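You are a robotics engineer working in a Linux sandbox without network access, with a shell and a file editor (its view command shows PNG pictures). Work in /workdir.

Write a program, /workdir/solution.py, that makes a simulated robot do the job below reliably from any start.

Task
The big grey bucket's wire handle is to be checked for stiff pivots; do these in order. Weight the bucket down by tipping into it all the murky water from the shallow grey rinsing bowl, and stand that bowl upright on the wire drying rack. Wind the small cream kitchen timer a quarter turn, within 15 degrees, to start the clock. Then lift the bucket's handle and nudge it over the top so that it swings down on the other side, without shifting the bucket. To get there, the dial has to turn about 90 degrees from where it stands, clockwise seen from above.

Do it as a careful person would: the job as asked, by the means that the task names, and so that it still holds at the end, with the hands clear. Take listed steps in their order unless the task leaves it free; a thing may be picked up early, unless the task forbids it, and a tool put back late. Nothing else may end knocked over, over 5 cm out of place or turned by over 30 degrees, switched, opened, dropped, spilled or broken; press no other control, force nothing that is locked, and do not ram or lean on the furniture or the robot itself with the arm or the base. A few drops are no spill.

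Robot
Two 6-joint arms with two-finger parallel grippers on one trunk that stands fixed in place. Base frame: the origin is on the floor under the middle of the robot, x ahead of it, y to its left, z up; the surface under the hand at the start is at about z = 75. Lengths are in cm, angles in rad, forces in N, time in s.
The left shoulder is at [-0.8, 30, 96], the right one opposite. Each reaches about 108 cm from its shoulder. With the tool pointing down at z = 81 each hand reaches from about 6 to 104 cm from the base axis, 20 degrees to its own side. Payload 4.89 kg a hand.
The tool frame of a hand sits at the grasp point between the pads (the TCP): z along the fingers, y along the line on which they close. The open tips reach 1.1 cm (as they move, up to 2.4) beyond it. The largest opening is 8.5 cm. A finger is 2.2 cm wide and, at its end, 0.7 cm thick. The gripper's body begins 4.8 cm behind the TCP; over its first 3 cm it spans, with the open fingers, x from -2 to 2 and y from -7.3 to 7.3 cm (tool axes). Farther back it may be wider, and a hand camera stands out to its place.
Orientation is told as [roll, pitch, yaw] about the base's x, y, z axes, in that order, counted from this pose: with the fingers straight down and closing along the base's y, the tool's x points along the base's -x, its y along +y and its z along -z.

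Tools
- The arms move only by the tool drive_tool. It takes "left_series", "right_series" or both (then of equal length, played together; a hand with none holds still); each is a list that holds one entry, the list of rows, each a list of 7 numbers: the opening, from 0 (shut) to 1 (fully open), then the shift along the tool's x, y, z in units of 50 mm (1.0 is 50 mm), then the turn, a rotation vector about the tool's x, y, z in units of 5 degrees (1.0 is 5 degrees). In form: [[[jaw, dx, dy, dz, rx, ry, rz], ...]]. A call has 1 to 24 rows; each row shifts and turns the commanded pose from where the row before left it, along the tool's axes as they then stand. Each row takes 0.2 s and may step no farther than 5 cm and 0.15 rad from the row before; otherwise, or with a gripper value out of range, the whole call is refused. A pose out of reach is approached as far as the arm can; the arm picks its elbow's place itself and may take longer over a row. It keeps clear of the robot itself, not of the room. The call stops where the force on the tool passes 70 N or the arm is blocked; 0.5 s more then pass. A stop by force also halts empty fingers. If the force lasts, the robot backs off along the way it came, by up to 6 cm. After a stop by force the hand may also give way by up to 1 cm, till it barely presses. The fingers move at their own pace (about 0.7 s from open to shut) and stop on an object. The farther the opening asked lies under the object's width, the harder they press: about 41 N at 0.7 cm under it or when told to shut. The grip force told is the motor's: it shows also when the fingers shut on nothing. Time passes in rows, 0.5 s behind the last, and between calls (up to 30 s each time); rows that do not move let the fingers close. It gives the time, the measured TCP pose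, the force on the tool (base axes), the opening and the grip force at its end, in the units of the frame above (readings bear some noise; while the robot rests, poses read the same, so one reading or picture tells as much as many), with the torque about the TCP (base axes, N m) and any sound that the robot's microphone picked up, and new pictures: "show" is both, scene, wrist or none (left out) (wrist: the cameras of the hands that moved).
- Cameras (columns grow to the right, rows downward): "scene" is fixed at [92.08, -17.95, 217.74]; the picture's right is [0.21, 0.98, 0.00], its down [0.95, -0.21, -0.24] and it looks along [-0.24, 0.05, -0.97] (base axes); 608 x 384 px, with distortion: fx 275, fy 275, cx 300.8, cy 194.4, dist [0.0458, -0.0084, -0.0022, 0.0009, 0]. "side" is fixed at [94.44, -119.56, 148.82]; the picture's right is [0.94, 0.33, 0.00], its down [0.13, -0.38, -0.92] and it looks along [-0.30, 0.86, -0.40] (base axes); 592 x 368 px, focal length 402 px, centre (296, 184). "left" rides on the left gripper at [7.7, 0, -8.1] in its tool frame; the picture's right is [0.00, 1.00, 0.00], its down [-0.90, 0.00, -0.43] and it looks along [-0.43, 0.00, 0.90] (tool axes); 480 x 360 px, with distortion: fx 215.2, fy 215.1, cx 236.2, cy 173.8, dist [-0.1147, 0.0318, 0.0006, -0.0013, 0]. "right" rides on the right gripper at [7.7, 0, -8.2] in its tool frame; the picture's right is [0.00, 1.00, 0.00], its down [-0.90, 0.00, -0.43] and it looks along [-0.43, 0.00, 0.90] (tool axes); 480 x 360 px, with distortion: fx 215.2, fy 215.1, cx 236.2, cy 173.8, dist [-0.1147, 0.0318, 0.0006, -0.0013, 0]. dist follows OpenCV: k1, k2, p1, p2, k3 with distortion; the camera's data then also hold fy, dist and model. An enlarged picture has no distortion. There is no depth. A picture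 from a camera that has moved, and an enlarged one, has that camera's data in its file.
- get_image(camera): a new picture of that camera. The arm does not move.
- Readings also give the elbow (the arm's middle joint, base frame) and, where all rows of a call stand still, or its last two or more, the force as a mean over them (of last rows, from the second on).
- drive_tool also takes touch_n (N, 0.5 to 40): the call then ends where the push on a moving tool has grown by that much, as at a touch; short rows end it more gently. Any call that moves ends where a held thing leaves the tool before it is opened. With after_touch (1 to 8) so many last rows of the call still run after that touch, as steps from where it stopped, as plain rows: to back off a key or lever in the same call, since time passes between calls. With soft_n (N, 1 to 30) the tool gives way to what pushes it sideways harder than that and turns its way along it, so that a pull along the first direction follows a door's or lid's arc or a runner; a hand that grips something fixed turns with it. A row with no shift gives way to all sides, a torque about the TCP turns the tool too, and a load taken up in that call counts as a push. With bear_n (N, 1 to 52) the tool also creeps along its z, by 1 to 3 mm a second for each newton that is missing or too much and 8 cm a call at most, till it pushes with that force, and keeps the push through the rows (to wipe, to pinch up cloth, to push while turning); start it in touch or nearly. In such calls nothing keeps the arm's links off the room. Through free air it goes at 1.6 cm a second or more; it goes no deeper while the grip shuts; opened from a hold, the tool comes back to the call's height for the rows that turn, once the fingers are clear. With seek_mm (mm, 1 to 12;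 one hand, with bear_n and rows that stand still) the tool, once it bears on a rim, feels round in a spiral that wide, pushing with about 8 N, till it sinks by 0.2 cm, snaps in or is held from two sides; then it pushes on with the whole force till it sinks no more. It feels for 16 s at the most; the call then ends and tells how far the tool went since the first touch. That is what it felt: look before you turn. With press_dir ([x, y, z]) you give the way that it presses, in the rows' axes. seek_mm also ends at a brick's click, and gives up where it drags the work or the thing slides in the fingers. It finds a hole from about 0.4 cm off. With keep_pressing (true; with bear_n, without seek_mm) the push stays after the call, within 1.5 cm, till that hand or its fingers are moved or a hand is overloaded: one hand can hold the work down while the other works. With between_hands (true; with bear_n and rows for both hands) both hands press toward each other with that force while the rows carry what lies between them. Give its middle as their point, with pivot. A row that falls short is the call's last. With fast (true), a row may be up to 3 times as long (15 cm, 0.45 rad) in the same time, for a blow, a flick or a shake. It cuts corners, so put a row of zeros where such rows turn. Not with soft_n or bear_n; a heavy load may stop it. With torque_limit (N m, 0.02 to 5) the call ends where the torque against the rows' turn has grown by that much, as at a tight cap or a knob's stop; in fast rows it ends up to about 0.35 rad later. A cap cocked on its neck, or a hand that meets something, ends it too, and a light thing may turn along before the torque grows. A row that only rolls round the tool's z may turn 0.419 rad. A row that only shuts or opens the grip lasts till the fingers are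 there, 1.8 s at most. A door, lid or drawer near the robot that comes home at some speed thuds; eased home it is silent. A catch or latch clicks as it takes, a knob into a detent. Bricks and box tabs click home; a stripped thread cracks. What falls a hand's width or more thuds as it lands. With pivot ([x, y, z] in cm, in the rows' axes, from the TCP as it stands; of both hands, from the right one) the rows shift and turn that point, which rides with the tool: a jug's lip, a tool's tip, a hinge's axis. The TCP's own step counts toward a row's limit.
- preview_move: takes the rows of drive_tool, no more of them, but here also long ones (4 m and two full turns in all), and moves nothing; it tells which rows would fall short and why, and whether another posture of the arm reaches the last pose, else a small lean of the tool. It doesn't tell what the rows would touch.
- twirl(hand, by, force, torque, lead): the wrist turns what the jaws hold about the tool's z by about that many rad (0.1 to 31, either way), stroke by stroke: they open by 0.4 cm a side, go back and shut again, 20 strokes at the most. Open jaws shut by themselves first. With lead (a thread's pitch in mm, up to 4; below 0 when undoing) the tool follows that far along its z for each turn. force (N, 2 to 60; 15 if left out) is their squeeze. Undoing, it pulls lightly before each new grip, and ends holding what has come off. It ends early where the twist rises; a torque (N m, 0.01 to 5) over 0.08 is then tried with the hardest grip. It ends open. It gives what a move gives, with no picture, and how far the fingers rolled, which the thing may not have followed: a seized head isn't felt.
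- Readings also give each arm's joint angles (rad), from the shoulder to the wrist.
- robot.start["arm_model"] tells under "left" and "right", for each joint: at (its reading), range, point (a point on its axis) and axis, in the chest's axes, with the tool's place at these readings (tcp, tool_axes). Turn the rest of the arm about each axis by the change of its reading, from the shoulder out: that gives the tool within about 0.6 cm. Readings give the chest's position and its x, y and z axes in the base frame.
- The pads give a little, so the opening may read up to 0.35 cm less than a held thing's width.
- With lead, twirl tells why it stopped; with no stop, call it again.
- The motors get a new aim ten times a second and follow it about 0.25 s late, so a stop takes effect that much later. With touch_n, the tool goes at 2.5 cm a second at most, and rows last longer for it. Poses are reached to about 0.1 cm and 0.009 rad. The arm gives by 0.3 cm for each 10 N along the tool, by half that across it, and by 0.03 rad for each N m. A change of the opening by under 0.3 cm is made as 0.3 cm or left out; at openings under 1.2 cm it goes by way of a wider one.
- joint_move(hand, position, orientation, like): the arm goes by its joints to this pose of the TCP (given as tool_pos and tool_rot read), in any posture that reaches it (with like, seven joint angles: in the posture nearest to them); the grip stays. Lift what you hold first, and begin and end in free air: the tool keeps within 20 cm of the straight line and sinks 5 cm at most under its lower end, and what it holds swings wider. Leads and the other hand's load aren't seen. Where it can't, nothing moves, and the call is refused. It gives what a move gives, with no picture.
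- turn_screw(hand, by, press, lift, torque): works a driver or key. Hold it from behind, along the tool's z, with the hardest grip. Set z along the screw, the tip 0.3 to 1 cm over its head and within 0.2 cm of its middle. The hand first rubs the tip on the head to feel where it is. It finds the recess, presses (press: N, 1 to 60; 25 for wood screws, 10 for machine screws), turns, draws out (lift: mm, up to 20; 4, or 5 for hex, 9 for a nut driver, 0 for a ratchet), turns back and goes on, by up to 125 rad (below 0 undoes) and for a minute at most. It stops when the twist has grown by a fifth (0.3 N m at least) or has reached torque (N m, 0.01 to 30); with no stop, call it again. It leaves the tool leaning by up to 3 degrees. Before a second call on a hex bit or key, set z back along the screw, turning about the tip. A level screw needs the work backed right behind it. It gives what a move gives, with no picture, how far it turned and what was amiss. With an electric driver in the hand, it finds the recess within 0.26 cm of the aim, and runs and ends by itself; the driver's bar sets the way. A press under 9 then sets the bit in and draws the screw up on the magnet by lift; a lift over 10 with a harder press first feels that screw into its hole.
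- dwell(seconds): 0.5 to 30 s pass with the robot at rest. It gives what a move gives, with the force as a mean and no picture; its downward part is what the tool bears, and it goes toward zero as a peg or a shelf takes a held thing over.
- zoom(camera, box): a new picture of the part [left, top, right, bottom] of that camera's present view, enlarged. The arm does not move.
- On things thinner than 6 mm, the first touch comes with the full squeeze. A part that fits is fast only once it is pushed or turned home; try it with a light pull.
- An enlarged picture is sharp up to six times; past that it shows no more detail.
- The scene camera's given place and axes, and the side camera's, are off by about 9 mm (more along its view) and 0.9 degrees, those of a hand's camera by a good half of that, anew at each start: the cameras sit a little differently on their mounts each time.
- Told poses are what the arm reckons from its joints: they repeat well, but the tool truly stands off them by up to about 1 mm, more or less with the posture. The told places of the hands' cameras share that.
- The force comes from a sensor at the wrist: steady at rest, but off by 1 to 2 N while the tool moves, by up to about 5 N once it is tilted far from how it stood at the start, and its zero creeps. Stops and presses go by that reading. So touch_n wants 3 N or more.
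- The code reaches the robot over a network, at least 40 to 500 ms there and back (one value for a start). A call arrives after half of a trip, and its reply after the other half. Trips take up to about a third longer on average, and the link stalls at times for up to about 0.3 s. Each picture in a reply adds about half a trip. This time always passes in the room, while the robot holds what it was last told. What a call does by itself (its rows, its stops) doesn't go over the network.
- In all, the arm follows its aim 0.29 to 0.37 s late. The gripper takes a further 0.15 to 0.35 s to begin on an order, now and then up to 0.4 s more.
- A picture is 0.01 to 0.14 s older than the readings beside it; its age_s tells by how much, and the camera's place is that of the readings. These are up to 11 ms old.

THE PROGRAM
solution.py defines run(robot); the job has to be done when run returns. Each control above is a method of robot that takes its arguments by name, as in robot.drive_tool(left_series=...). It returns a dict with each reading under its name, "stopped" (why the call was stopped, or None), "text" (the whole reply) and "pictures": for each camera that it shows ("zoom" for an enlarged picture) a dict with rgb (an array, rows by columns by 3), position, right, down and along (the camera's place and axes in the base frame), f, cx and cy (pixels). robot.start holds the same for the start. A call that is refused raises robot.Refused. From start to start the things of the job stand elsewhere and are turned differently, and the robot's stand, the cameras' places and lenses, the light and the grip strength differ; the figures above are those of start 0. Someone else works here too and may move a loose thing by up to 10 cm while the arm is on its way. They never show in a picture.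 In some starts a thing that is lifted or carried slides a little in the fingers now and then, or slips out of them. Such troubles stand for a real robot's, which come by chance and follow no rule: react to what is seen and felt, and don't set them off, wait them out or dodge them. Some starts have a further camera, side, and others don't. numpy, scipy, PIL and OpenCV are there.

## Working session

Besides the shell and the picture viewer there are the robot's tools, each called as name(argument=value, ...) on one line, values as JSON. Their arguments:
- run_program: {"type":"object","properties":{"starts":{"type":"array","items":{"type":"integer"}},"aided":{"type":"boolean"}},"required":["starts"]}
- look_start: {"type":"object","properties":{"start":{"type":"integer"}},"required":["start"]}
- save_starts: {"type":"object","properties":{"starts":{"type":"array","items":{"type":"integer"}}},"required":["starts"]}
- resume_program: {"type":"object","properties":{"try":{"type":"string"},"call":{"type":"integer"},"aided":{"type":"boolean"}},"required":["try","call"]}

Start 0 reads:
t: 0.0
left_tool_pos: [37.87, 8.56, 130.31]
left_tool_rot: [0.0, 0.0, 0.0]
left_contact_force: [0.0, 0.0, 0.0]
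left_moment: [0.0, 0.0, 0.0]
left_grip_width: 8.53
left_grasp_force: 0.1
left_joint angles: [0.515, -0.037, 0.0, 1.187, 1.15, 1.571, 0.515]
left_elbow: [4.3, 42.2, 138.5]
right_tool_pos: [36.62, -30.18, 131.67]
right_tool_rot: [0.0, 0.0, 0.0]
right_contact_force: [0.0, 0.0, 0.0]
right_moment: [0.0, 0.0, 0.0]
right_grip_width: 8.53
right_grasp_force: 0.1
right_joint angles: [-0.052, -0.333, 0.0, 1.377, 1.044, 1.571, -0.052]
right_elbow: [-7.9, -40.6, 136.18]
chest position: [-0.0, 0.02, 96.01]
chest axes: [[1.0, 0.0, 0.0], [0.0, 1.0, 0.0], [0.0, 0.0, 1.0]]
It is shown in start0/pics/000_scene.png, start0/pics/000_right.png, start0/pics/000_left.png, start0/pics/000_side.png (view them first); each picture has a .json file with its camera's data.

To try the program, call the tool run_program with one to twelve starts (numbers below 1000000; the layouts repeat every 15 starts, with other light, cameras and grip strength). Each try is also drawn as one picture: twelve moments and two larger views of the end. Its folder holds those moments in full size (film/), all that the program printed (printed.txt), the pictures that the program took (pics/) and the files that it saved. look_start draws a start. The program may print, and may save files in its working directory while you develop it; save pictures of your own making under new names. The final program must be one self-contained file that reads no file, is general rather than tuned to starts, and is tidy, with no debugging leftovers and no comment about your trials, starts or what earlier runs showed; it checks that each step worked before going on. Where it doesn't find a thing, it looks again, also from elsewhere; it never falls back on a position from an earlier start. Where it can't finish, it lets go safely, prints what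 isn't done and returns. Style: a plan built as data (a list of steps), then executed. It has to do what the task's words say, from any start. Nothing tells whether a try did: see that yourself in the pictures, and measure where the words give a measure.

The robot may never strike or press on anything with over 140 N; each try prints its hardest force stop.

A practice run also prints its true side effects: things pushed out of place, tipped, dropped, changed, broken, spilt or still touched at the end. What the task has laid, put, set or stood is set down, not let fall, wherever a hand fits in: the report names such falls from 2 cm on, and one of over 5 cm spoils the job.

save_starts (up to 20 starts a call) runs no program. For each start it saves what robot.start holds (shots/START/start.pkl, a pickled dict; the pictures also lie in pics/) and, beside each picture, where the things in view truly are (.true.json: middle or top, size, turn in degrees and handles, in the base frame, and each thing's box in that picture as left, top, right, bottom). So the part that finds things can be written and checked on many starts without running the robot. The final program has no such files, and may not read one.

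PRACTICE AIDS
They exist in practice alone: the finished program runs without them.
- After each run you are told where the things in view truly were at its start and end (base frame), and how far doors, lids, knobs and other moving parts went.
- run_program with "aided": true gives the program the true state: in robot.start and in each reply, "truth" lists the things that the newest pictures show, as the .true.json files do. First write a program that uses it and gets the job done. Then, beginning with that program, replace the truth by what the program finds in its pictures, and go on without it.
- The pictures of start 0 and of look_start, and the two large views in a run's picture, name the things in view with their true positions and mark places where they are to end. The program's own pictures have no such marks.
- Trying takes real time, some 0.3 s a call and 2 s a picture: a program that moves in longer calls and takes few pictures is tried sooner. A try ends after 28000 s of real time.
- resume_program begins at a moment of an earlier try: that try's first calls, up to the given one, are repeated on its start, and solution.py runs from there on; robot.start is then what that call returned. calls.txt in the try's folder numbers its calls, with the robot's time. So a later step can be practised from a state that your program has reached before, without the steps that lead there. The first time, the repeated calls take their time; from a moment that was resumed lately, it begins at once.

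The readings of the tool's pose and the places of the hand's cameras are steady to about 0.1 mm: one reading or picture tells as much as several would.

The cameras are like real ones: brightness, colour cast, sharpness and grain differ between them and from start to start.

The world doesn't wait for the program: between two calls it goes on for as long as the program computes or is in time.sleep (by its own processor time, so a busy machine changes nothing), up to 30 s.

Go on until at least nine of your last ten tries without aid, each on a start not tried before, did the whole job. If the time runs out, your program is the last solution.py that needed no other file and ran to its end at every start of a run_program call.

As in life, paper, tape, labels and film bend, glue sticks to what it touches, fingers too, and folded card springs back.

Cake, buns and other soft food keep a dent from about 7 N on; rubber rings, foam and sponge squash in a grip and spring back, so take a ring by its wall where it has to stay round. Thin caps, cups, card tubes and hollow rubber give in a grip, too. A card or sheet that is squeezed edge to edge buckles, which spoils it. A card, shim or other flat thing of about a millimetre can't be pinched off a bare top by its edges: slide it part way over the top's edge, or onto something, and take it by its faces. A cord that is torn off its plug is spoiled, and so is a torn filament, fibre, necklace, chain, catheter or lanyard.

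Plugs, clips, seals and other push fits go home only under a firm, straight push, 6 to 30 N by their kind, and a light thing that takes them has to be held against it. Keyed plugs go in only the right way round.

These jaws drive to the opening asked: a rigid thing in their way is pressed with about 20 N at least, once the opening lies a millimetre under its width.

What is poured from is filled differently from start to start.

```bash
cd /workdir; ls -laR . | head -50; cat start0/pics/*.json; nproc; free -g; python3 -V; pip list 2>/dev/null
```

```text
.:
total 16
drwxr-xr-x  4 agent agent 4096 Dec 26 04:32 .
drwxr-xr-x 22 root  root  4096 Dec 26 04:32 ..
drwxr-xr-x  2 agent agent 4096 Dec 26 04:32 pics
drwxr-xr-x  3 agent agent 4096 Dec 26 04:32 start0

./pics:
total 8
drwxr-xr-x 2 agent agent 4096 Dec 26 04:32 .
drwxr-xr-x 4 agent agent 4096 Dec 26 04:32 ..

./start0:
total 12
drwxr-xr-x 3 agent agent 4096 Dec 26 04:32 .
drwxr-xr-x 4 agent agent 4096 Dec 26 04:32 ..
drwxr-xr-x 2 agent agent 4096 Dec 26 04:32 pics

./start0/pics:
total 1176
drwxr-xr-x 2 agent agent   4096 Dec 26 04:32 .
drwxr-xr-x 3 agent agent   4096 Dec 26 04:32 ..
-rw-r--r-- 1 agent agent    270 Jan  1  1970 000_left.json
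-rw-r--r-- 1 agent agent 264856 Jan  1  1970 000_left.png
-rw-r--r-- 1 agent agent    274 Jan  1  1970 000_right.json
-rw-r--r-- 1 agent agent 276999 Jan  1  1970 000_right.png
-rw-r--r-- 1 agent agent    274 Jan  1  1970 000_scene.json
-rw-r--r-- 1 agent agent 296147 Jan  1  1970 000_scene.png
-rw-r--r-- 1 agent agent    196 Jan  1  1970 000_side.json
-rw-r--r-- 1 agent agent 333872 Jan  1  1970 000_side.png
{"position": [30.15, 8.53, 138.41], "right": [0.0012, 1.0, -0.0001], "down": [0.903, -0.001, 0.4295], "along": [0.4295, -0.0007, -0.903], "f": 215.2, "cx": 236.2, "cy": 173.8, "fy": 215.1, "dist": [-0.1147, 0.0318, 0.0006, -0.0013, 0], "model": "radial", "age_s": 0.033}{"position": [29.02, -30.14, 139.88], "right": [0.0017, 1.0, 0.0004], "down": [0.9032, -0.0016, 0.4292], "along": [0.4292, -0.0004, -0.9032], "f": 215.2, "cx": 236.2, "cy": 173.8, "fy": 215.1, "dist": [-0.1147, 0.0318, 0.0006, -0.0013, 0], "model": "radial", "age_s": 0.024}{"position": [92.08, -17.95, 217.74], "right": [0.2136, 0.9769, 0.0], "down": [0.9475, -0.2072, -0.2434], "along": [-0.2378, 0.052, -0.9699], "f": 275.0, "cx": 300.8, "cy": 194.4, "fy": 275.0, "dist": [0.0458, -0.0084, -0.0022, 0.0009, 0], "model": "radial", "age_s": 0.113}{"position": [94.44, -119.56, 148.82], "right": [0.9434, 0.3318, 0.0], "down": [0.1334, -0.3792, -0.9157], "along": [-0.3038, 0.8638, -0.402], "f": 401.7, "cx": 296.0, "cy": 184.0, "age_s": 0.088}2
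               total        used        free      shared  buff/cache   available
Mem:               3           0           3           0           0           3
Swap:              0           0           0
Python 3.13.15
```

View /workdir/start0/pics/000_scene.png

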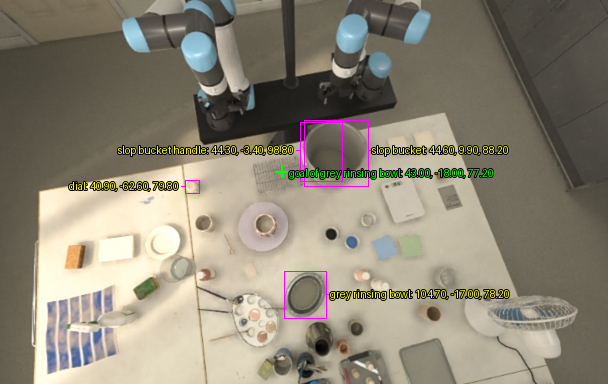

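View /workdir/start0/pics/000_side.png

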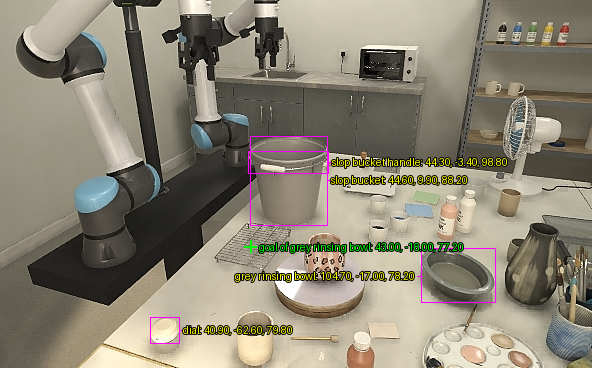

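View /workdir/start0/pics/000_left.png

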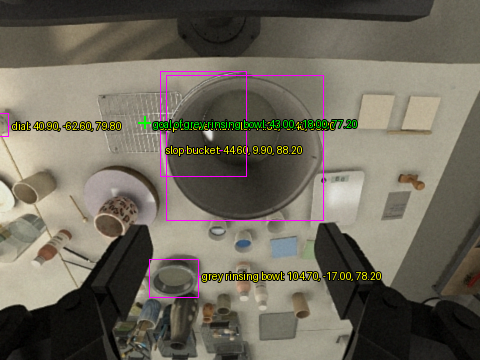

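View /workdir/start0/pics/000_right.png

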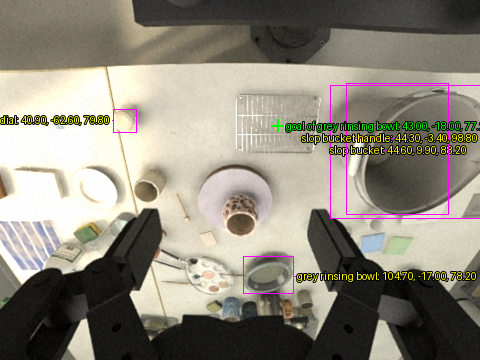

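save_starts(starts=[0,1,2,3,4,5,6,7,8,9,10,11,12,13,14])

```text
shots/0: start.pkl, pics/000_scene.true.json, pics/000_right.true.json, pics/000_left.true.json, pics/000_side.true.json
shots/1: start.pkl, pics/000_scene.true.json, pics/000_right.true.json, pics/000_left.true.json, pics/000_side.true.json
shots/2: start.pkl, pics/000_scene.true.json, pics/000_right.true.json, pics/000_left.true.json, pics/000_side.true.json
shots/3: start.pkl, pics/000_scene.true.json, pics/000_right.true.json, pics/000_left.true.json, pics/000_side.true.json
shots/4: start.pkl, pics/000_scene.true.json, pics/000_right.true.json, pics/000_left.true.json, pics/000_side.true.json
shots/5: start.pkl, pics/000_scene.true.json, pics/000_right.true.json, pics/000_left.true.json, pics/000_side.true.json
shots/6: start.pkl, pics/000_scene.true.json, pics/000_right.true.json, pics/000_left.true.json, pics/000_side.true.json
shots/7: start.pkl, pics/000_scene.true.json, pics/000_right.true.json, pics/000_left.true.json, pics/000_side.true.json
shots/8: start.pkl, pics/000_scene.true.json, pics/000_right.true.json, pics/000_left.true.json, pics/000_side.true.json
shots/9: start.pkl, pics/000_scene.true.json, pics/000_right.true.json, pics/000_left.true.json, pics/000_side.true.json
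shots/10: start.pkl, pics/000_scene.true.json, pics/000_right.true.json, pics/000_left.true.json, pics/000_side.true.json
shots/11: start.pkl, pics/000_scene.true.json, pics/000_right.true.json, pics/000_left.true.json, pics/000_side.true.json
shots/12: start.pkl, pics/000_scene.true.json, pics/000_right.true.json, pics/000_left.true.json, pics/000_side.true.json
shots/13: start.pkl, pics/000_scene.true.json, pics/000_right.true.json, pics/000_left.true.json, pics/000_side.true.json
shots/14: start.pkl, pics/000_scene.true.json, pics/000_right.true.json, pics/000_left.true.json, pics/000_side.true.json
```

```bash
cd /workdir; ls shots/0 shots/0/pics; cat shots/0/pics/000_scene.true.json; echo; python3 -c "
import pickle, numpy as np
d=pickle.load(open('shots/0/start.pkl','rb'))
for k,v in d.items():
    if k=='pictures':
        for c,p in v.items(): print(c,{a:(b if a!='rgb' else b.shape) for a,b in p.items()})
    else: print(k,repr(v))
"; python3 -c "import cv2,scipy,numpy,PIL;print(cv2.__version__,scipy.__version__,numpy.__version__,PIL.__version__)"; python3 -c "import matplotlib; print(matplotlib.__version__)"
```

```text
shots/0:
pics
start.pkl

shots/0/pics:
000_left.json
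000_left.png
000_left.true.json
000_right.json
000_right.png
000_right.true.json
000_scene.json
000_scene.png
000_scene.true.json
000_side.json
000_side.png
000_side.true.json
{"time_s": 0.0, "things": [{"name": "grey rinsing bowl", "centre": [104.7, -17.0, 78.2], "size": [21.8, 17.0, 6.4], "yaw": -50.0, "tilt": 0, "foot_top_z": [75.0, 81.4], "box": [284, 271, 326, 318]}, {"name": "slop bucket", "centre": [44.6, 9.9, 88.2], "size": [28.0, 27.6, 26.5], "yaw": -1.0, "tilt": 0, "foot_top_z": [75.0, 101.5], "box": [304, 120, 368, 186]}, {"name": "wire drying rack", "top": [43.0, -18.0, 77.2], "size": [20.0, 14.0], "yaw": -90.0}, {"name": "dial", "centre": [40.9, -62.6, 79.8], "moves": "turns", "axis": [0.0, 0.0, -1.0], "pivot": [40.9, -62.6, 78.9], "now": 0.0, "shut_open": [0.0, 355.0], "box": [185, 180, 199, 193]}, {"name": "slop bucket handle", "centre": [44.3, -3.4, 98.8], "handles": [[44.3, -4.7, 98.7]], "moves": "turns", "axis": [1.0, -0.02, 0.0], "pivot": [44.6, 9.9, 99.5], "now": 93.0, "shut_open": [93.0, -93.0], "box": [300, 122, 342, 181]}]}
stopped None
text 't: 0.0\nleft_tool_pos: [37.87, 8.56, 130.31]\nleft_tool_rot: [0.0, 0.0, 0.0]\nleft_contact_force: [0.0, 0.0, 0.0]\nleft_moment: [0.0, 0.0, 0.0]\nleft_grip_width: 8.53\nleft_grasp_force: 0.1\nleft_joint angles: [0.515, -0.037, 0.0, 1.187, 1.15, 1.571, 0.515]\nleft_elbow: [4.3, 42.2, 138.5]\nright_tool_pos: [36.62, -30.18, 131.67]\nright_tool_rot: [0.0, 0.0, 0.0]\nright_contact_force: [0.0, 0.0, 0.0]\nright_moment: [0.0, 0.0, 0.0]\nright_grip_width: 8.53\nright_grasp_force: 0.1\nright_joint angles: [-0.052, -0.333, 0.0, 1.377, 1.044, 1.571, -0.052]\nright_elbow: [-7.9, -40.6, 136.18]\nchest position: [-0.0, 0.02, 96.01]\nchest axes: [[1.0, 0.0, 0.0], [0.0, 1.0, 0.0], [0.0, 0.0, 1.0]]'
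t 0.0
left_tool_pos [37.87, 8.56, 130.31]
left_tool_rot [0.0, 0.0, 0.0]
left_contact_force [0.0, 0.0, 0.0]
left_moment [0.0, 0.0, 0.0]
left_grip_width 8.53
left_grasp_force 0.1
left_joint angles [0.515, -0.037, 0.0, 1.187, 1.15, 1.571, 0.515]
left_elbow [4.3, 42.2, 138.5]
right_tool_pos [36.62, -30.18, 131.67]
right_tool_rot [0.0, 0.0, 0.0]
right_contact_force [0.0, 0.0, 0.0]
right_moment [0.0, 0.0, 0.0]
right_grip_width 8.53
right_grasp_force 0.1
right_joint angles [-0.052, -0.333, 0.0, 1.377, 1.044, 1.571, -0.052]
right_elbow [-7.9, -40.6, 136.18]
chest position [-0.0, 0.02, 96.01]
chest axes [[1.0, 0.0, 0.0], [0.0, 1.0, 0.0], [0.0, 0.0, 1.0]]
scene {'position': array([ 92.08, -17.95, 217.74]), 'right': array([0.2136, 0.9769, 0.    ]), 'down': array([ 0.9475, -0.2072, -0.2434]), 'along': array([-0.2378,  0.052 , -0.9699]), 'f': 275.0, 'cx': 300.8, 'cy': 194.4, 'fy': 275.0, 'dist': array([ 0.0458, -0.0084, -0.0022,  0.0009,  0.    ]), 'model': 'radial', 'age_s': 0.113, 'rgb': (384, 608, 3)}
right {'position': array([ 29.02, -30.14, 139.88]), 'right': array([1.7e-03, 1.0e+00, 4.0e-04]), 'down': array([ 0.9032, -0.0016,  0.4292]), 'along': array([ 4.292e-01, -4.000e-04, -9.032e-01]), 'f': 215.2, 'cx': 236.2, 'cy': 173.8, 'fy': 215.1, 'dist': array([-0.1147,  0.0318,  0.0006, -0.0013,  0.    ]), 'model': 'radial', 'age_s': 0.024, 'rgb': (360, 480, 3)}
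left {'position': array([ 30.15,   8.53, 138.41]), 'right': array([ 1.2e-03,  1.0e+00, -1.0e-04]), 'down': array([ 0.903 , -0.001 ,  0.4295]), 'along': array([ 4.295e-01, -7.000e-04, -9.030e-01]), 'f': 215.2, 'cx': 236.2, 'cy': 173.8, 'fy': 215.1, 'dist': array([-0.1147,  0.0318,  0.0006, -0.0013,  0.    ]), 'model': 'radial', 'age_s': 0.033, 'rgb': (360, 480, 3)}
side {'position': array([  94.44, -119.56,  148.82]), 'right': array([0.9434, 0.3318, 0.    ]), 'down': array([ 0.1334, -0.3792, -0.9157]), 'along': array([-0.3038,  0.8638, -0.402 ]), 'f': 401.7, 'cx': 296.0, 'cy': 184.0, 'age_s': 0.088, 'rgb': (368, 592, 3)}
arm_model {'left': {'at': [0.51505, -0.03735, 0.0, 1.18717, 1.15, 1.5708, 0.51522], 'range': [[-2.96706, 2.96706], [-1.65806, 1.95477], [0.0, 0.0], [0.03491, 2.86234], [-1.15192, 4.76475], [-2.96706, 2.96706], [-3.05433, 3.05433]], 'point': [[6.0, 42.0, 0.0], [-0.8, 29.99, 0.0], [-0.8, 29.99, 0.0], [4.27, 42.17, 42.47], [35.41, 24.55, 58.49], [29.15, 13.5, 58.49], [37.86, 8.57, 48.49]], 'axis': [[0.0, 0.0, -1.0], [0.4925, 0.8703, 0.0], [0.0, 0.0, 0.0], [0.4925, 0.8703, 0.0], [-0.4925, -0.8703, 0.0], [0.8703, -0.4925, 0.0001], [-0.0001, 0.0001, 1.0]], 'slides': [False, False, False, False, False, False, False], 'tcp': [37.86, 8.57, 34.29], 'tool_axes': [[-1.0, -0.0003, -0.0001], [-0.0003, 1.0, -0.0001], [0.0001, -0.0001, -1.0]]}, 'right': {'at': [-0.05184, -0.33371, 0.0, 1.37724, 1.04336, 1.5708, -0.05149], 'range': [[-2.96706, 2.96706], [-1.65806, 1.95477], [0.0, 0.0], [0.03491, 2.86234], [-1.15192, 4.76475], [-2.96706, 2.96706], [-3.05433, 3.05433]], 'point': [[6.0, -42.0, 0.0], [6.72, -28.22, 0.0], [6.72, -28.22, 0.0], [-7.87, -40.58, 40.15], [25.96, -42.34, 59.88], [26.62, -29.65, 59.88], [36.61, -30.17, 49.88]], 'axis': [[0.0, 0.0, 1.0], [0.0518, 0.9987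, 0.0], [0.0, 0.0, 0.0], [0.0518, 0.9987, 0.0], [-0.0518, -0.9987, 0.0], [-0.9987, 0.0518, 0.0003], [-0.0003, 0.0, -1.0]], 'slides': [False, False, False, False, False, False, False], 'tcp': [36.6, -30.17, 35.67], 'tool_axes': [[-1.0, 0.0004, 0.0003], [0.0004, 1.0, 0.0], [-0.0003, 0.0, -1.0]]}}
4.12.0 1.16.1 2.3.5 12.3.0Traceback (most recent call last):
  File "<string>", line 1, in <module>
    import matplotlib; print(matplotlib.__version__)
    ^^^^^^^^^^^^^^^^^
ModuleNotFoundError: No module named 'matplotlib'
```

```bash
cd /workdir; cat > summ.py <<'E'
import json,pickle,numpy as np,glob,sys
from PIL import Image
for s in map(int,sys.argv[1:]):
    d=pickle.load(open(f'shots/{s}/start.pkl','rb'))
    T={}
    for f in glob.glob(f'shots/{s}/pics/*.true.json'):
        for t in json.load(open(f))['things']: T[t['name']]=t
    print('---',s,list(d['pictures']),d['left_tool_pos'],d['right_tool_pos'],d['chest position'], 'scene',d['pictures']['scene']['position'],d['pictures']['scene']['f'], d['pictures']['scene']['rgb'].shape)
    for n,t in T.items():
        print('  ',n,{k:v for k,v in t.items() if k not in('name','box','moves')})
E
python3 summ.py $(seq 0 14)
python3 - <<'E'
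import pickle,numpy as np
from PIL import Image
for g in range(3):
    W=Image.new('RGB',(640*2,400*3))
    for i in range(5):
        d=pickle.load(open(f'/workdir/shots/{g*5+i}/start.pkl','rb'))
        W.paste(Image.fromarray(d['pictures']['scene']['rgb']),((i%2)*640,(i//2)*400))
    W.save(f'/workdir/pics/m{g}.png')
E
```

```text
--- 0 ['scene', 'right', 'left', 'side'] [37.87, 8.56, 130.31] [36.62, -30.18, 131.67] [-0.0, 0.02, 96.01] scene [ 92.08 -17.95 217.74] 275.0 (384, 608, 3)
   grey rinsing bowl {'centre': [104.7, -17.0, 78.2], 'size': [21.8, 17.0, 6.4], 'yaw': -50.0, 'tilt': 0, 'foot_top_z': [75.0, 81.4]}
   slop bucket {'centre': [44.6, 9.9, 88.2], 'size': [28.0, 27.6, 26.5], 'yaw': -1.0, 'tilt': 0, 'foot_top_z': [75.0, 101.5]}
   wire drying rack {'top': [43.0, -18.0, 77.2], 'size': [20.0, 14.0], 'yaw': -90.0}
   dial {'centre': [40.9, -62.6, 79.8], 'axis': [0.0, 0.0, -1.0], 'pivot': [40.9, -62.6, 78.9], 'now': 0.0, 'shut_open': [0.0, 355.0]}
   slop bucket handle {'centre': [44.3, -3.4, 98.8], 'handles': [[44.3, -4.7, 98.7]], 'axis': [1.0, -0.02, 0.0], 'pivot': [44.6, 9.9, 99.5], 'now': 93.0, 'shut_open': [93.0, -93.0]}
--- 1 ['scene', 'right', 'left', 'side'] [37.61, 9.43, 126.58] [44.87, -33.57, 126.58] [0.0, 0.0, 96.01] scene [ 95.51  -8.88 212.06] 292.6 (384, 608, 3)
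   grey rinsing bowl {'centre': [104.7, -22.0, 78.2], 'size': [21.8, 17.0, 6.4], 'yaw': -50.0, 'tilt': 0, 'foot_top_z': [75.0, 81.4]}
   slop bucket {'centre': [47.7, 8.9, 88.2], 'size': [28.0, 27.6, 26.5], 'yaw': 12.0, 'tilt': 0, 'foot_top_z': [75.0, 101.5]}
   wire drying rack {'top': [43.0, -23.0, 77.2], 'size': [20.0, 14.0], 'yaw': -90.0}
   dial {'centre': [43.9, -41.9, 79.8], 'axis': [0.0, 0.0, -1.0], 'pivot': [43.9, -41.9, 78.9], 'now': 0.0, 'shut_open': [0.0, 355.0]}
   slop bucket handle {'centre': [50.5, -4.1, 98.8], 'handles': [[50.8, -5.4, 98.7]], 'axis': [0.98, 0.21, 0.0], 'pivot': [47.7, 8.9, 99.5], 'now': 93.0, 'shut_open': [93.0, -93.0]}
--- 2 ['scene', 'right', 'left', 'side'] [36.61, 12.82, 126.6] [38.34, -28.21, 126.63] [0.0, -0.0, 96.0] scene [ 78.89 -47.24 204.8 ] 275.8 (384, 608, 3)
   grey rinsing bowl {'centre': [99.7, -17.0, 78.2], 'size': [21.8, 17.0, 6.4], 'yaw': -50.0, 'tilt': 0, 'foot_top_z': [75.0, 81.4]}
   slop bucket {'centre': [47.0, 15.0, 88.2], 'size': [28.0, 27.6, 26.5], 'yaw': 0.0, 'tilt': 0, 'foot_top_z': [75.0, 101.5]}
   wire drying rack {'top': [38.0, -18.0, 77.2], 'size': [20.0, 14.0], 'yaw': -90.0}
   dial {'centre': [39.0, -46.4, 79.8], 'axis': [0.0, 0.0, -1.0], 'pivot': [39.0, -46.4, 78.9], 'now': 0.0, 'shut_open': [0.0, 355.0]}
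   slop bucket handle {'centre': [47.0, 1.7, 98.8], 'handles': [[47.0, 0.4, 98.7]], 'axis': [1.0, 0.0, 0.0], 'pivot': [47.0, 15.0, 99.5], 'now': 93.0, 'shut_open': [93.0, -93.0]}
--- 3 ['scene', 'right', 'left', 'side'] [37.56, 9.94, 126.59] [32.08, -21.83, 132.45] [0.0, -0.01, 96.02] scene [ 76.31 -44.13 209.73] 263.3 (384, 608, 3)
   grey rinsing bowl {'centre': [99.7, -22.0, 78.2], 'size': [21.8, 17.0, 6.4], 'yaw': -50.0, 'tilt': 0, 'foot_top_z': [75.0, 81.4]}
   slop bucket {'centre': [47.0, 10.0, 88.2], 'size': [28.0, 27.6, 26.5], 'yaw': 0.0, 'tilt': 0, 'foot_top_z': [75.0, 101.5]}
   wire drying rack {'top': [38.0, -23.0, 77.2], 'size': [20.0, 14.0], 'yaw': -90.0}
   dial {'centre': [36.5, -57.1, 79.8], 'axis': [0.0, 0.0, -1.0], 'pivot': [36.5, -57.1, 78.9], 'now': 0.0, 'shut_open': [0.0, 355.0]}
   slop bucket handle {'centre': [47.0, -3.3, 98.8], 'handles': [[47.0, -4.6, 98.7]], 'axis': [1.0, 0.0, 0.0], 'pivot': [47.0, 10.0, 99.5], 'now': 93.0, 'shut_open': [93.0, -93.0]}
--- 4 ['scene', 'right', 'left', 'side'] [36.7, 12.73, 130.49] [45.61, -32.6, 126.57] [0.0, 0.0, 95.97] scene [ 73.23 -33.79 216.22] 318.0 (384, 608, 3)
   grey rinsing bowl {'centre': [104.7, -22.0, 78.2], 'size': [21.8, 17.0, 6.4], 'yaw': -50.0, 'tilt': 0, 'foot_top_z': [75.0, 81.4]}
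   slop bucket {'centre': [48.8, 10.8, 88.2], 'size': [28.0, 27.6, 26.5], 'yaw': 3.0, 'tilt': 0, 'foot_top_z': [75.0, 101.5]}
   wire drying rack {'top': [43.0, -23.0, 77.2], 'size': [20.0, 14.0], 'yaw': -90.0}
   dial {'centre': [32.5, -46.0, 79.8], 'axis': [0.0, 0.0, -1.0], 'pivot': [32.5, -46.0, 78.9], 'now': 0.0, 'shut_open': [0.0, 355.0]}
   slop bucket handle {'centre': [49.5, -2.4, 98.8], 'handles': [[49.6, -3.8, 98.7]], 'axis': [1.0, 0.06, 0.0], 'pivot': [48.8, 10.8, 99.5], 'now': 93.0, 'shut_open': [93.0, -93.0]}
--- 5 ['scene', 'right', 'left', 'side'] [37.53, 9.67, 131.81] [38.75, -27.36, 131.0] [-0.01, 0.0, 95.99] scene [ 74.67  -9.   215.64] 290.3 (384, 608, 3)
   grey rinsing bowl {'centre': [99.7, -22.0, 78.2], 'size': [21.8, 17.0, 6.4], 'yaw': -50.0, 'tilt': 0, 'foot_top_z': [75.0, 81.4]}
   slop bucket {'centre': [47.0, 10.0, 88.2], 'size': [28.0, 27.6, 26.5], 'yaw': 0.0, 'tilt': 0, 'foot_top_z': [75.0, 101.5]}
   wire drying rack {'top': [38.0, -23.0, 77.2], 'size': [20.0, 14.0], 'yaw': -90.0}
   dial {'centre': [37.0, -40.3, 79.8], 'axis': [0.0, 0.0, -1.0], 'pivot': [37.0, -40.3, 78.9], 'now': 0.0, 'shut_open': [0.0, 355.0]}
   slop bucket handle {'centre': [47.0, -3.3, 98.8], 'handles': [[47.0, -4.6, 98.7]], 'axis': [1.0, 0.0, 0.0], 'pivot': [47.0, 10.0, 99.5], 'now': 93.0, 'shut_open': [93.0, -93.0]}
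--- 6 ['scene', 'right', 'left', 'side'] [38.53, 4.97, 126.58] [45.01, -33.47, 126.56] [0.01, 0.02, 95.97] scene [102.15 -26.97 210.21] 279.9 (384, 608, 3)
   grey rinsing bowl {'centre': [99.7, -22.0, 78.2], 'size': [21.8, 17.0, 6.4], 'yaw': -50.0, 'tilt': 0, 'foot_top_z': [75.0, 81.4]}
   slop bucket {'centre': [43.7, 9.9, 88.2], 'size': [28.0, 27.6, 26.5], 'yaw': 6.0, 'tilt': 0, 'foot_top_z': [75.0, 101.5]}
   wire drying rack {'top': [38.0, -23.0, 77.2], 'size': [20.0, 14.0], 'yaw': -90.0}
   dial {'centre': [40.9, -54.1, 79.8], 'axis': [0.0, 0.0, -1.0], 'pivot': [40.9, -54.1, 78.9], 'now': 0.0, 'shut_open': [0.0, 355.0]}
   slop bucket handle {'centre': [45.1, -3.3, 98.8], 'handles': [[45.3, -4.6, 98.7]], 'axis': [0.99, 0.11, 0.0], 'pivot': [43.7, 9.9, 99.5], 'now': 93.0, 'shut_open': [93.0, -93.0]}
--- 7 ['scene', 'right', 'left', 'side'] [43.47, 18.91, 126.62] [38.34, -28.19, 126.56] [0.01, -0.0, 96.0] scene [ 73.18 -45.85 206.18] 296.2 (384, 608, 3)
   grey rinsing bowl {'centre': [99.7, -17.0, 78.2], 'size': [21.8, 17.0, 6.4], 'yaw': -50.0, 'tilt': 0, 'foot_top_z': [75.0, 81.4]}
   slop bucket {'centre': [47.0, 15.0, 88.2], 'size': [28.0, 27.6, 26.5], 'yaw': 0.0, 'tilt': 0, 'foot_top_z': [75.0, 101.5]}
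   wire drying rack {'top': [38.0, -18.0, 77.2], 'size': [20.0, 14.0], 'yaw': -90.0}
   dial {'centre': [39.0, -39.1, 79.8], 'axis': [0.0, 0.0, -1.0], 'pivot': [39.0, -39.1, 78.9], 'now': 0.0, 'shut_open': [0.0, 355.0]}
   slop bucket handle {'centre': [47.0, 1.7, 98.8], 'handles': [[47.0, 0.4, 98.7]], 'axis': [1.0, 0.0, 0.0], 'pivot': [47.0, 15.0, 99.5], 'now': 93.0, 'shut_open': [93.0, -93.0]}
--- 8 ['scene', 'right', 'left', 'side'] [38.23, 6.91, 126.58] [45.67, -32.55, 126.64] [0.01, -0.0, 96.02] scene [ 75.2  -49.38 209.49] 303.4 (384, 608, 3)
   grey rinsing bowl {'centre': [99.7, -22.0, 78.2], 'size': [21.8, 17.0, 6.4], 'yaw': -50.0, 'tilt': 0, 'foot_top_z': [75.0, 81.4]}
   slop bucket {'centre': [45.0, 6.3, 88.2], 'size': [28.0, 27.6, 26.5], 'yaw': -88.0, 'tilt': 0, 'foot_top_z': [75.0, 101.5]}
   wire drying rack {'top': [38.0, -23.0, 77.2], 'size': [20.0, 14.0], 'yaw': -90.0}
   dial {'centre': [40.5, -44.9, 79.8], 'axis': [0.0, 0.0, -1.0], 'pivot': [40.5, -44.9, 78.9], 'now': 0.0, 'shut_open': [0.0, 355.0]}
   slop bucket handle {'centre': [31.7, 5.7, 98.8], 'handles': [[30.4, 5.7, 98.7]], 'axis': [0.04, -1.0, 0.0], 'pivot': [45.0, 6.3, 99.5], 'now': 93.0, 'shut_open': [93.0, -93.0]}
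--- 9 ['scene', 'right', 'left', 'side'] [37.0, 11.77, 128.92] [38.35, -28.17, 128.98] [0.0, 0.0, 96.0] scene [ 82.09 -36.77 211.75] 266.5 (384, 608, 3)
   grey rinsing bowl {'centre': [99.7, -17.0, 78.2], 'size': [21.8, 17.0, 6.4], 'yaw': -50.0, 'tilt': 0, 'foot_top_z': [75.0, 81.4]}
   slop bucket {'centre': [47.0, 15.0, 88.2], 'size': [28.0, 27.6, 26.5], 'yaw': 0.0, 'tilt': 0, 'foot_top_z': [75.0, 101.5]}
   wire drying rack {'top': [38.0, -18.0, 77.2], 'size': [20.0, 14.0], 'yaw': -90.0}
   dial {'centre': [44.7, -51.6, 79.8], 'axis': [0.0, 0.0, -1.0], 'pivot': [44.7, -51.6, 78.9], 'now': 0.0, 'shut_open': [0.0, 355.0]}
   slop bucket handle {'centre': [47.0, 1.7, 98.8], 'handles': [[47.0, 0.4, 98.7]], 'axis': [1.0, 0.0, 0.0], 'pivot': [47.0, 15.0, 99.5], 'now': 93.0, 'shut_open': [93.0, -93.0]}
--- 10 ['scene', 'right', 'left', 'side'] [38.36, 5.39, 132.59] [47.16, -30.29, 126.57] [0.0, 0.0, 95.98] scene [ 81.45  10.17 210.48] 405.0 (384, 608, 3)
   grey rinsing bowl {'centre': [99.7, -22.0, 78.2], 'size': [21.8, 17.0, 6.4], 'yaw': -50.0, 'tilt': 0, 'foot_top_z': [75.0, 81.4]}
   slop bucket {'centre': [47.0, 10.0, 88.2], 'size': [28.0, 27.6, 26.5], 'yaw': 0.0, 'tilt': 0, 'foot_top_z': [75.0, 101.5]}
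   wire drying rack {'top': [38.0, -23.0, 77.2], 'size': [20.0, 14.0], 'yaw': -90.0}
   dial {'centre': [36.6, -62.0, 79.8], 'axis': [0.0, 0.0, -1.0], 'pivot': [36.6, -62.0, 78.9], 'now': 0.0, 'shut_open': [0.0, 355.0]}
   slop bucket handle {'centre': [47.0, -3.3, 98.8], 'handles': [[47.0, -4.6, 98.7]], 'axis': [1.0, 0.0, 0.0], 'pivot': [47.0, 10.0, 99.5], 'now': 93.0, 'shut_open': [93.0, -93.0]}
--- 11 ['scene', 'right', 'left', 'side'] [38.33, 5.71, 133.02] [36.83, -29.83, 133.22] [0.01, -0.02, 95.99] scene [ 96.56 -33.66 215.92] 291.1 (384, 608, 3)
   grey rinsing bowl {'centre': [99.7, -22.0, 78.2], 'size': [21.8, 17.0, 6.4], 'yaw': -50.0, 'tilt': 0, 'foot_top_z': [75.0, 81.4]}
   slop bucket {'centre': [47.0, 10.0, 88.2], 'size': [28.0, 27.6, 26.5], 'yaw': 0.0, 'tilt': 0, 'foot_top_z': [75.0, 101.5]}
   wire drying rack {'top': [38.0, -23.0, 77.2], 'size': [20.0, 14.0], 'yaw': -90.0}
   dial {'centre': [45.8, -66.7, 79.8], 'axis': [0.0, 0.0, -1.0], 'pivot': [45.8, -66.7, 78.9], 'now': 0.0, 'shut_open': [0.0, 355.0]}
   slop bucket handle {'centre': [47.0, -3.3, 98.8], 'handles': [[47.0, -4.6, 98.7]], 'axis': [1.0, 0.0, 0.0], 'pivot': [47.0, 10.0, 99.5], 'now': 93.0, 'shut_open': [93.0, -93.0]}
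--- 12 ['scene', 'right', 'left', 'side'] [37.28, 10.68, 126.6] [39.46, -26.3, 130.0] [-0.01, 0.0, 95.99] scene [ 96.81 -14.22 212.27] 300.4 (384, 608, 3)
   grey rinsing bowl {'centre': [104.7, -17.0, 78.2], 'size': [21.8, 17.0, 6.4], 'yaw': -50.0, 'tilt': 0, 'foot_top_z': [75.0, 81.4]}
   slop bucket {'centre': [52.0, 15.0, 88.2], 'size': [28.0, 27.6, 26.5], 'yaw': 0.0, 'tilt': 0, 'foot_top_z': [75.0, 101.5]}
   wire drying rack {'top': [43.0, -18.0, 77.2], 'size': [20.0, 14.0], 'yaw': -90.0}
   dial {'centre': [50.6, -50.6, 79.8], 'axis': [0.0, 0.0, -1.0], 'pivot': [50.6, -50.6, 78.9], 'now': 0.0, 'shut_open': [0.0, 355.0]}
   slop bucket handle {'centre': [52.0, 1.7, 98.8], 'handles': [[52.0, 0.4, 98.7]], 'axis': [1.0, 0.0, 0.0], 'pivot': [52.0, 15.0, 99.5], 'now': 93.0, 'shut_open': [93.0, -93.0]}
--- 13 ['scene', 'right', 'left', 'side'] [38.37, 5.7, 126.6] [32.83, -20.67, 133.13] [-0.01, 0.01, 95.99] scene [ 67.59 -10.25 216.69] 337.6 (384, 608, 3)
   grey rinsing bowl {'centre': [99.7, -22.0, 78.2], 'size': [21.8, 17.0, 6.4], 'yaw': -50.0, 'tilt': 0, 'foot_top_z': [75.0, 81.4]}
   slop bucket {'centre': [47.0, 10.0, 88.2], 'size': [28.0, 27.6, 26.5], 'yaw': 0.0, 'tilt': 0, 'foot_top_z': [75.0, 101.5]}
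   wire drying rack {'top': [38.0, -23.0, 77.2], 'size': [20.0, 14.0], 'yaw': -90.0}
   dial {'centre': [33.2, -62.6, 79.8], 'axis': [0.0, 0.0, -1.0], 'pivot': [33.2, -62.6, 78.9], 'now': 0.0, 'shut_open': [0.0, 355.0]}
   slop bucket handle {'centre': [47.0, -3.3, 98.8], 'handles': [[47.0, -4.6, 98.7]], 'axis': [1.0, 0.0, 0.0], 'pivot': [47.0, 10.0, 99.5], 'now': 93.0, 'shut_open': [93.0, -93.0]}
--- 14 ['scene', 'right', 'left', 'side'] [38.38, 5.56, 126.65] [33.01, -20.32, 133.68] [0.0, -0.01, 96.01] scene [ 97.03 -20.82 210.78] 287.4 (384, 608, 3)
   grey rinsing bowl {'centre': [104.7, -22.0, 78.2], 'size': [21.8, 17.0, 6.4], 'yaw': -50.0, 'tilt': 0, 'foot_top_z': [75.0, 81.4]}
   slop bucket {'centre': [52.0, 10.0, 88.2], 'size': [28.0, 27.6, 26.5], 'yaw': 0.0, 'tilt': 0, 'foot_top_z': [75.0, 101.5]}
   wire drying rack {'top': [43.0, -23.0, 77.2], 'size': [20.0, 14.0], 'yaw': -90.0}
   dial {'centre': [40.8, -57.7, 79.8], 'axis': [0.0, 0.0, -1.0], 'pivot': [40.8, -57.7, 78.9], 'now': 0.0, 'shut_open': [0.0, 355.0]}
   slop bucket handle {'centre': [52.0, -3.3, 98.8], 'handles': [[52.0, -4.6, 98.7]], 'axis': [1.0, 0.0, 0.0], 'pivot': [52.0, 10.0, 99.5], 'now': 93.0, 'shut_open': [93.0, -93.0]}
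```

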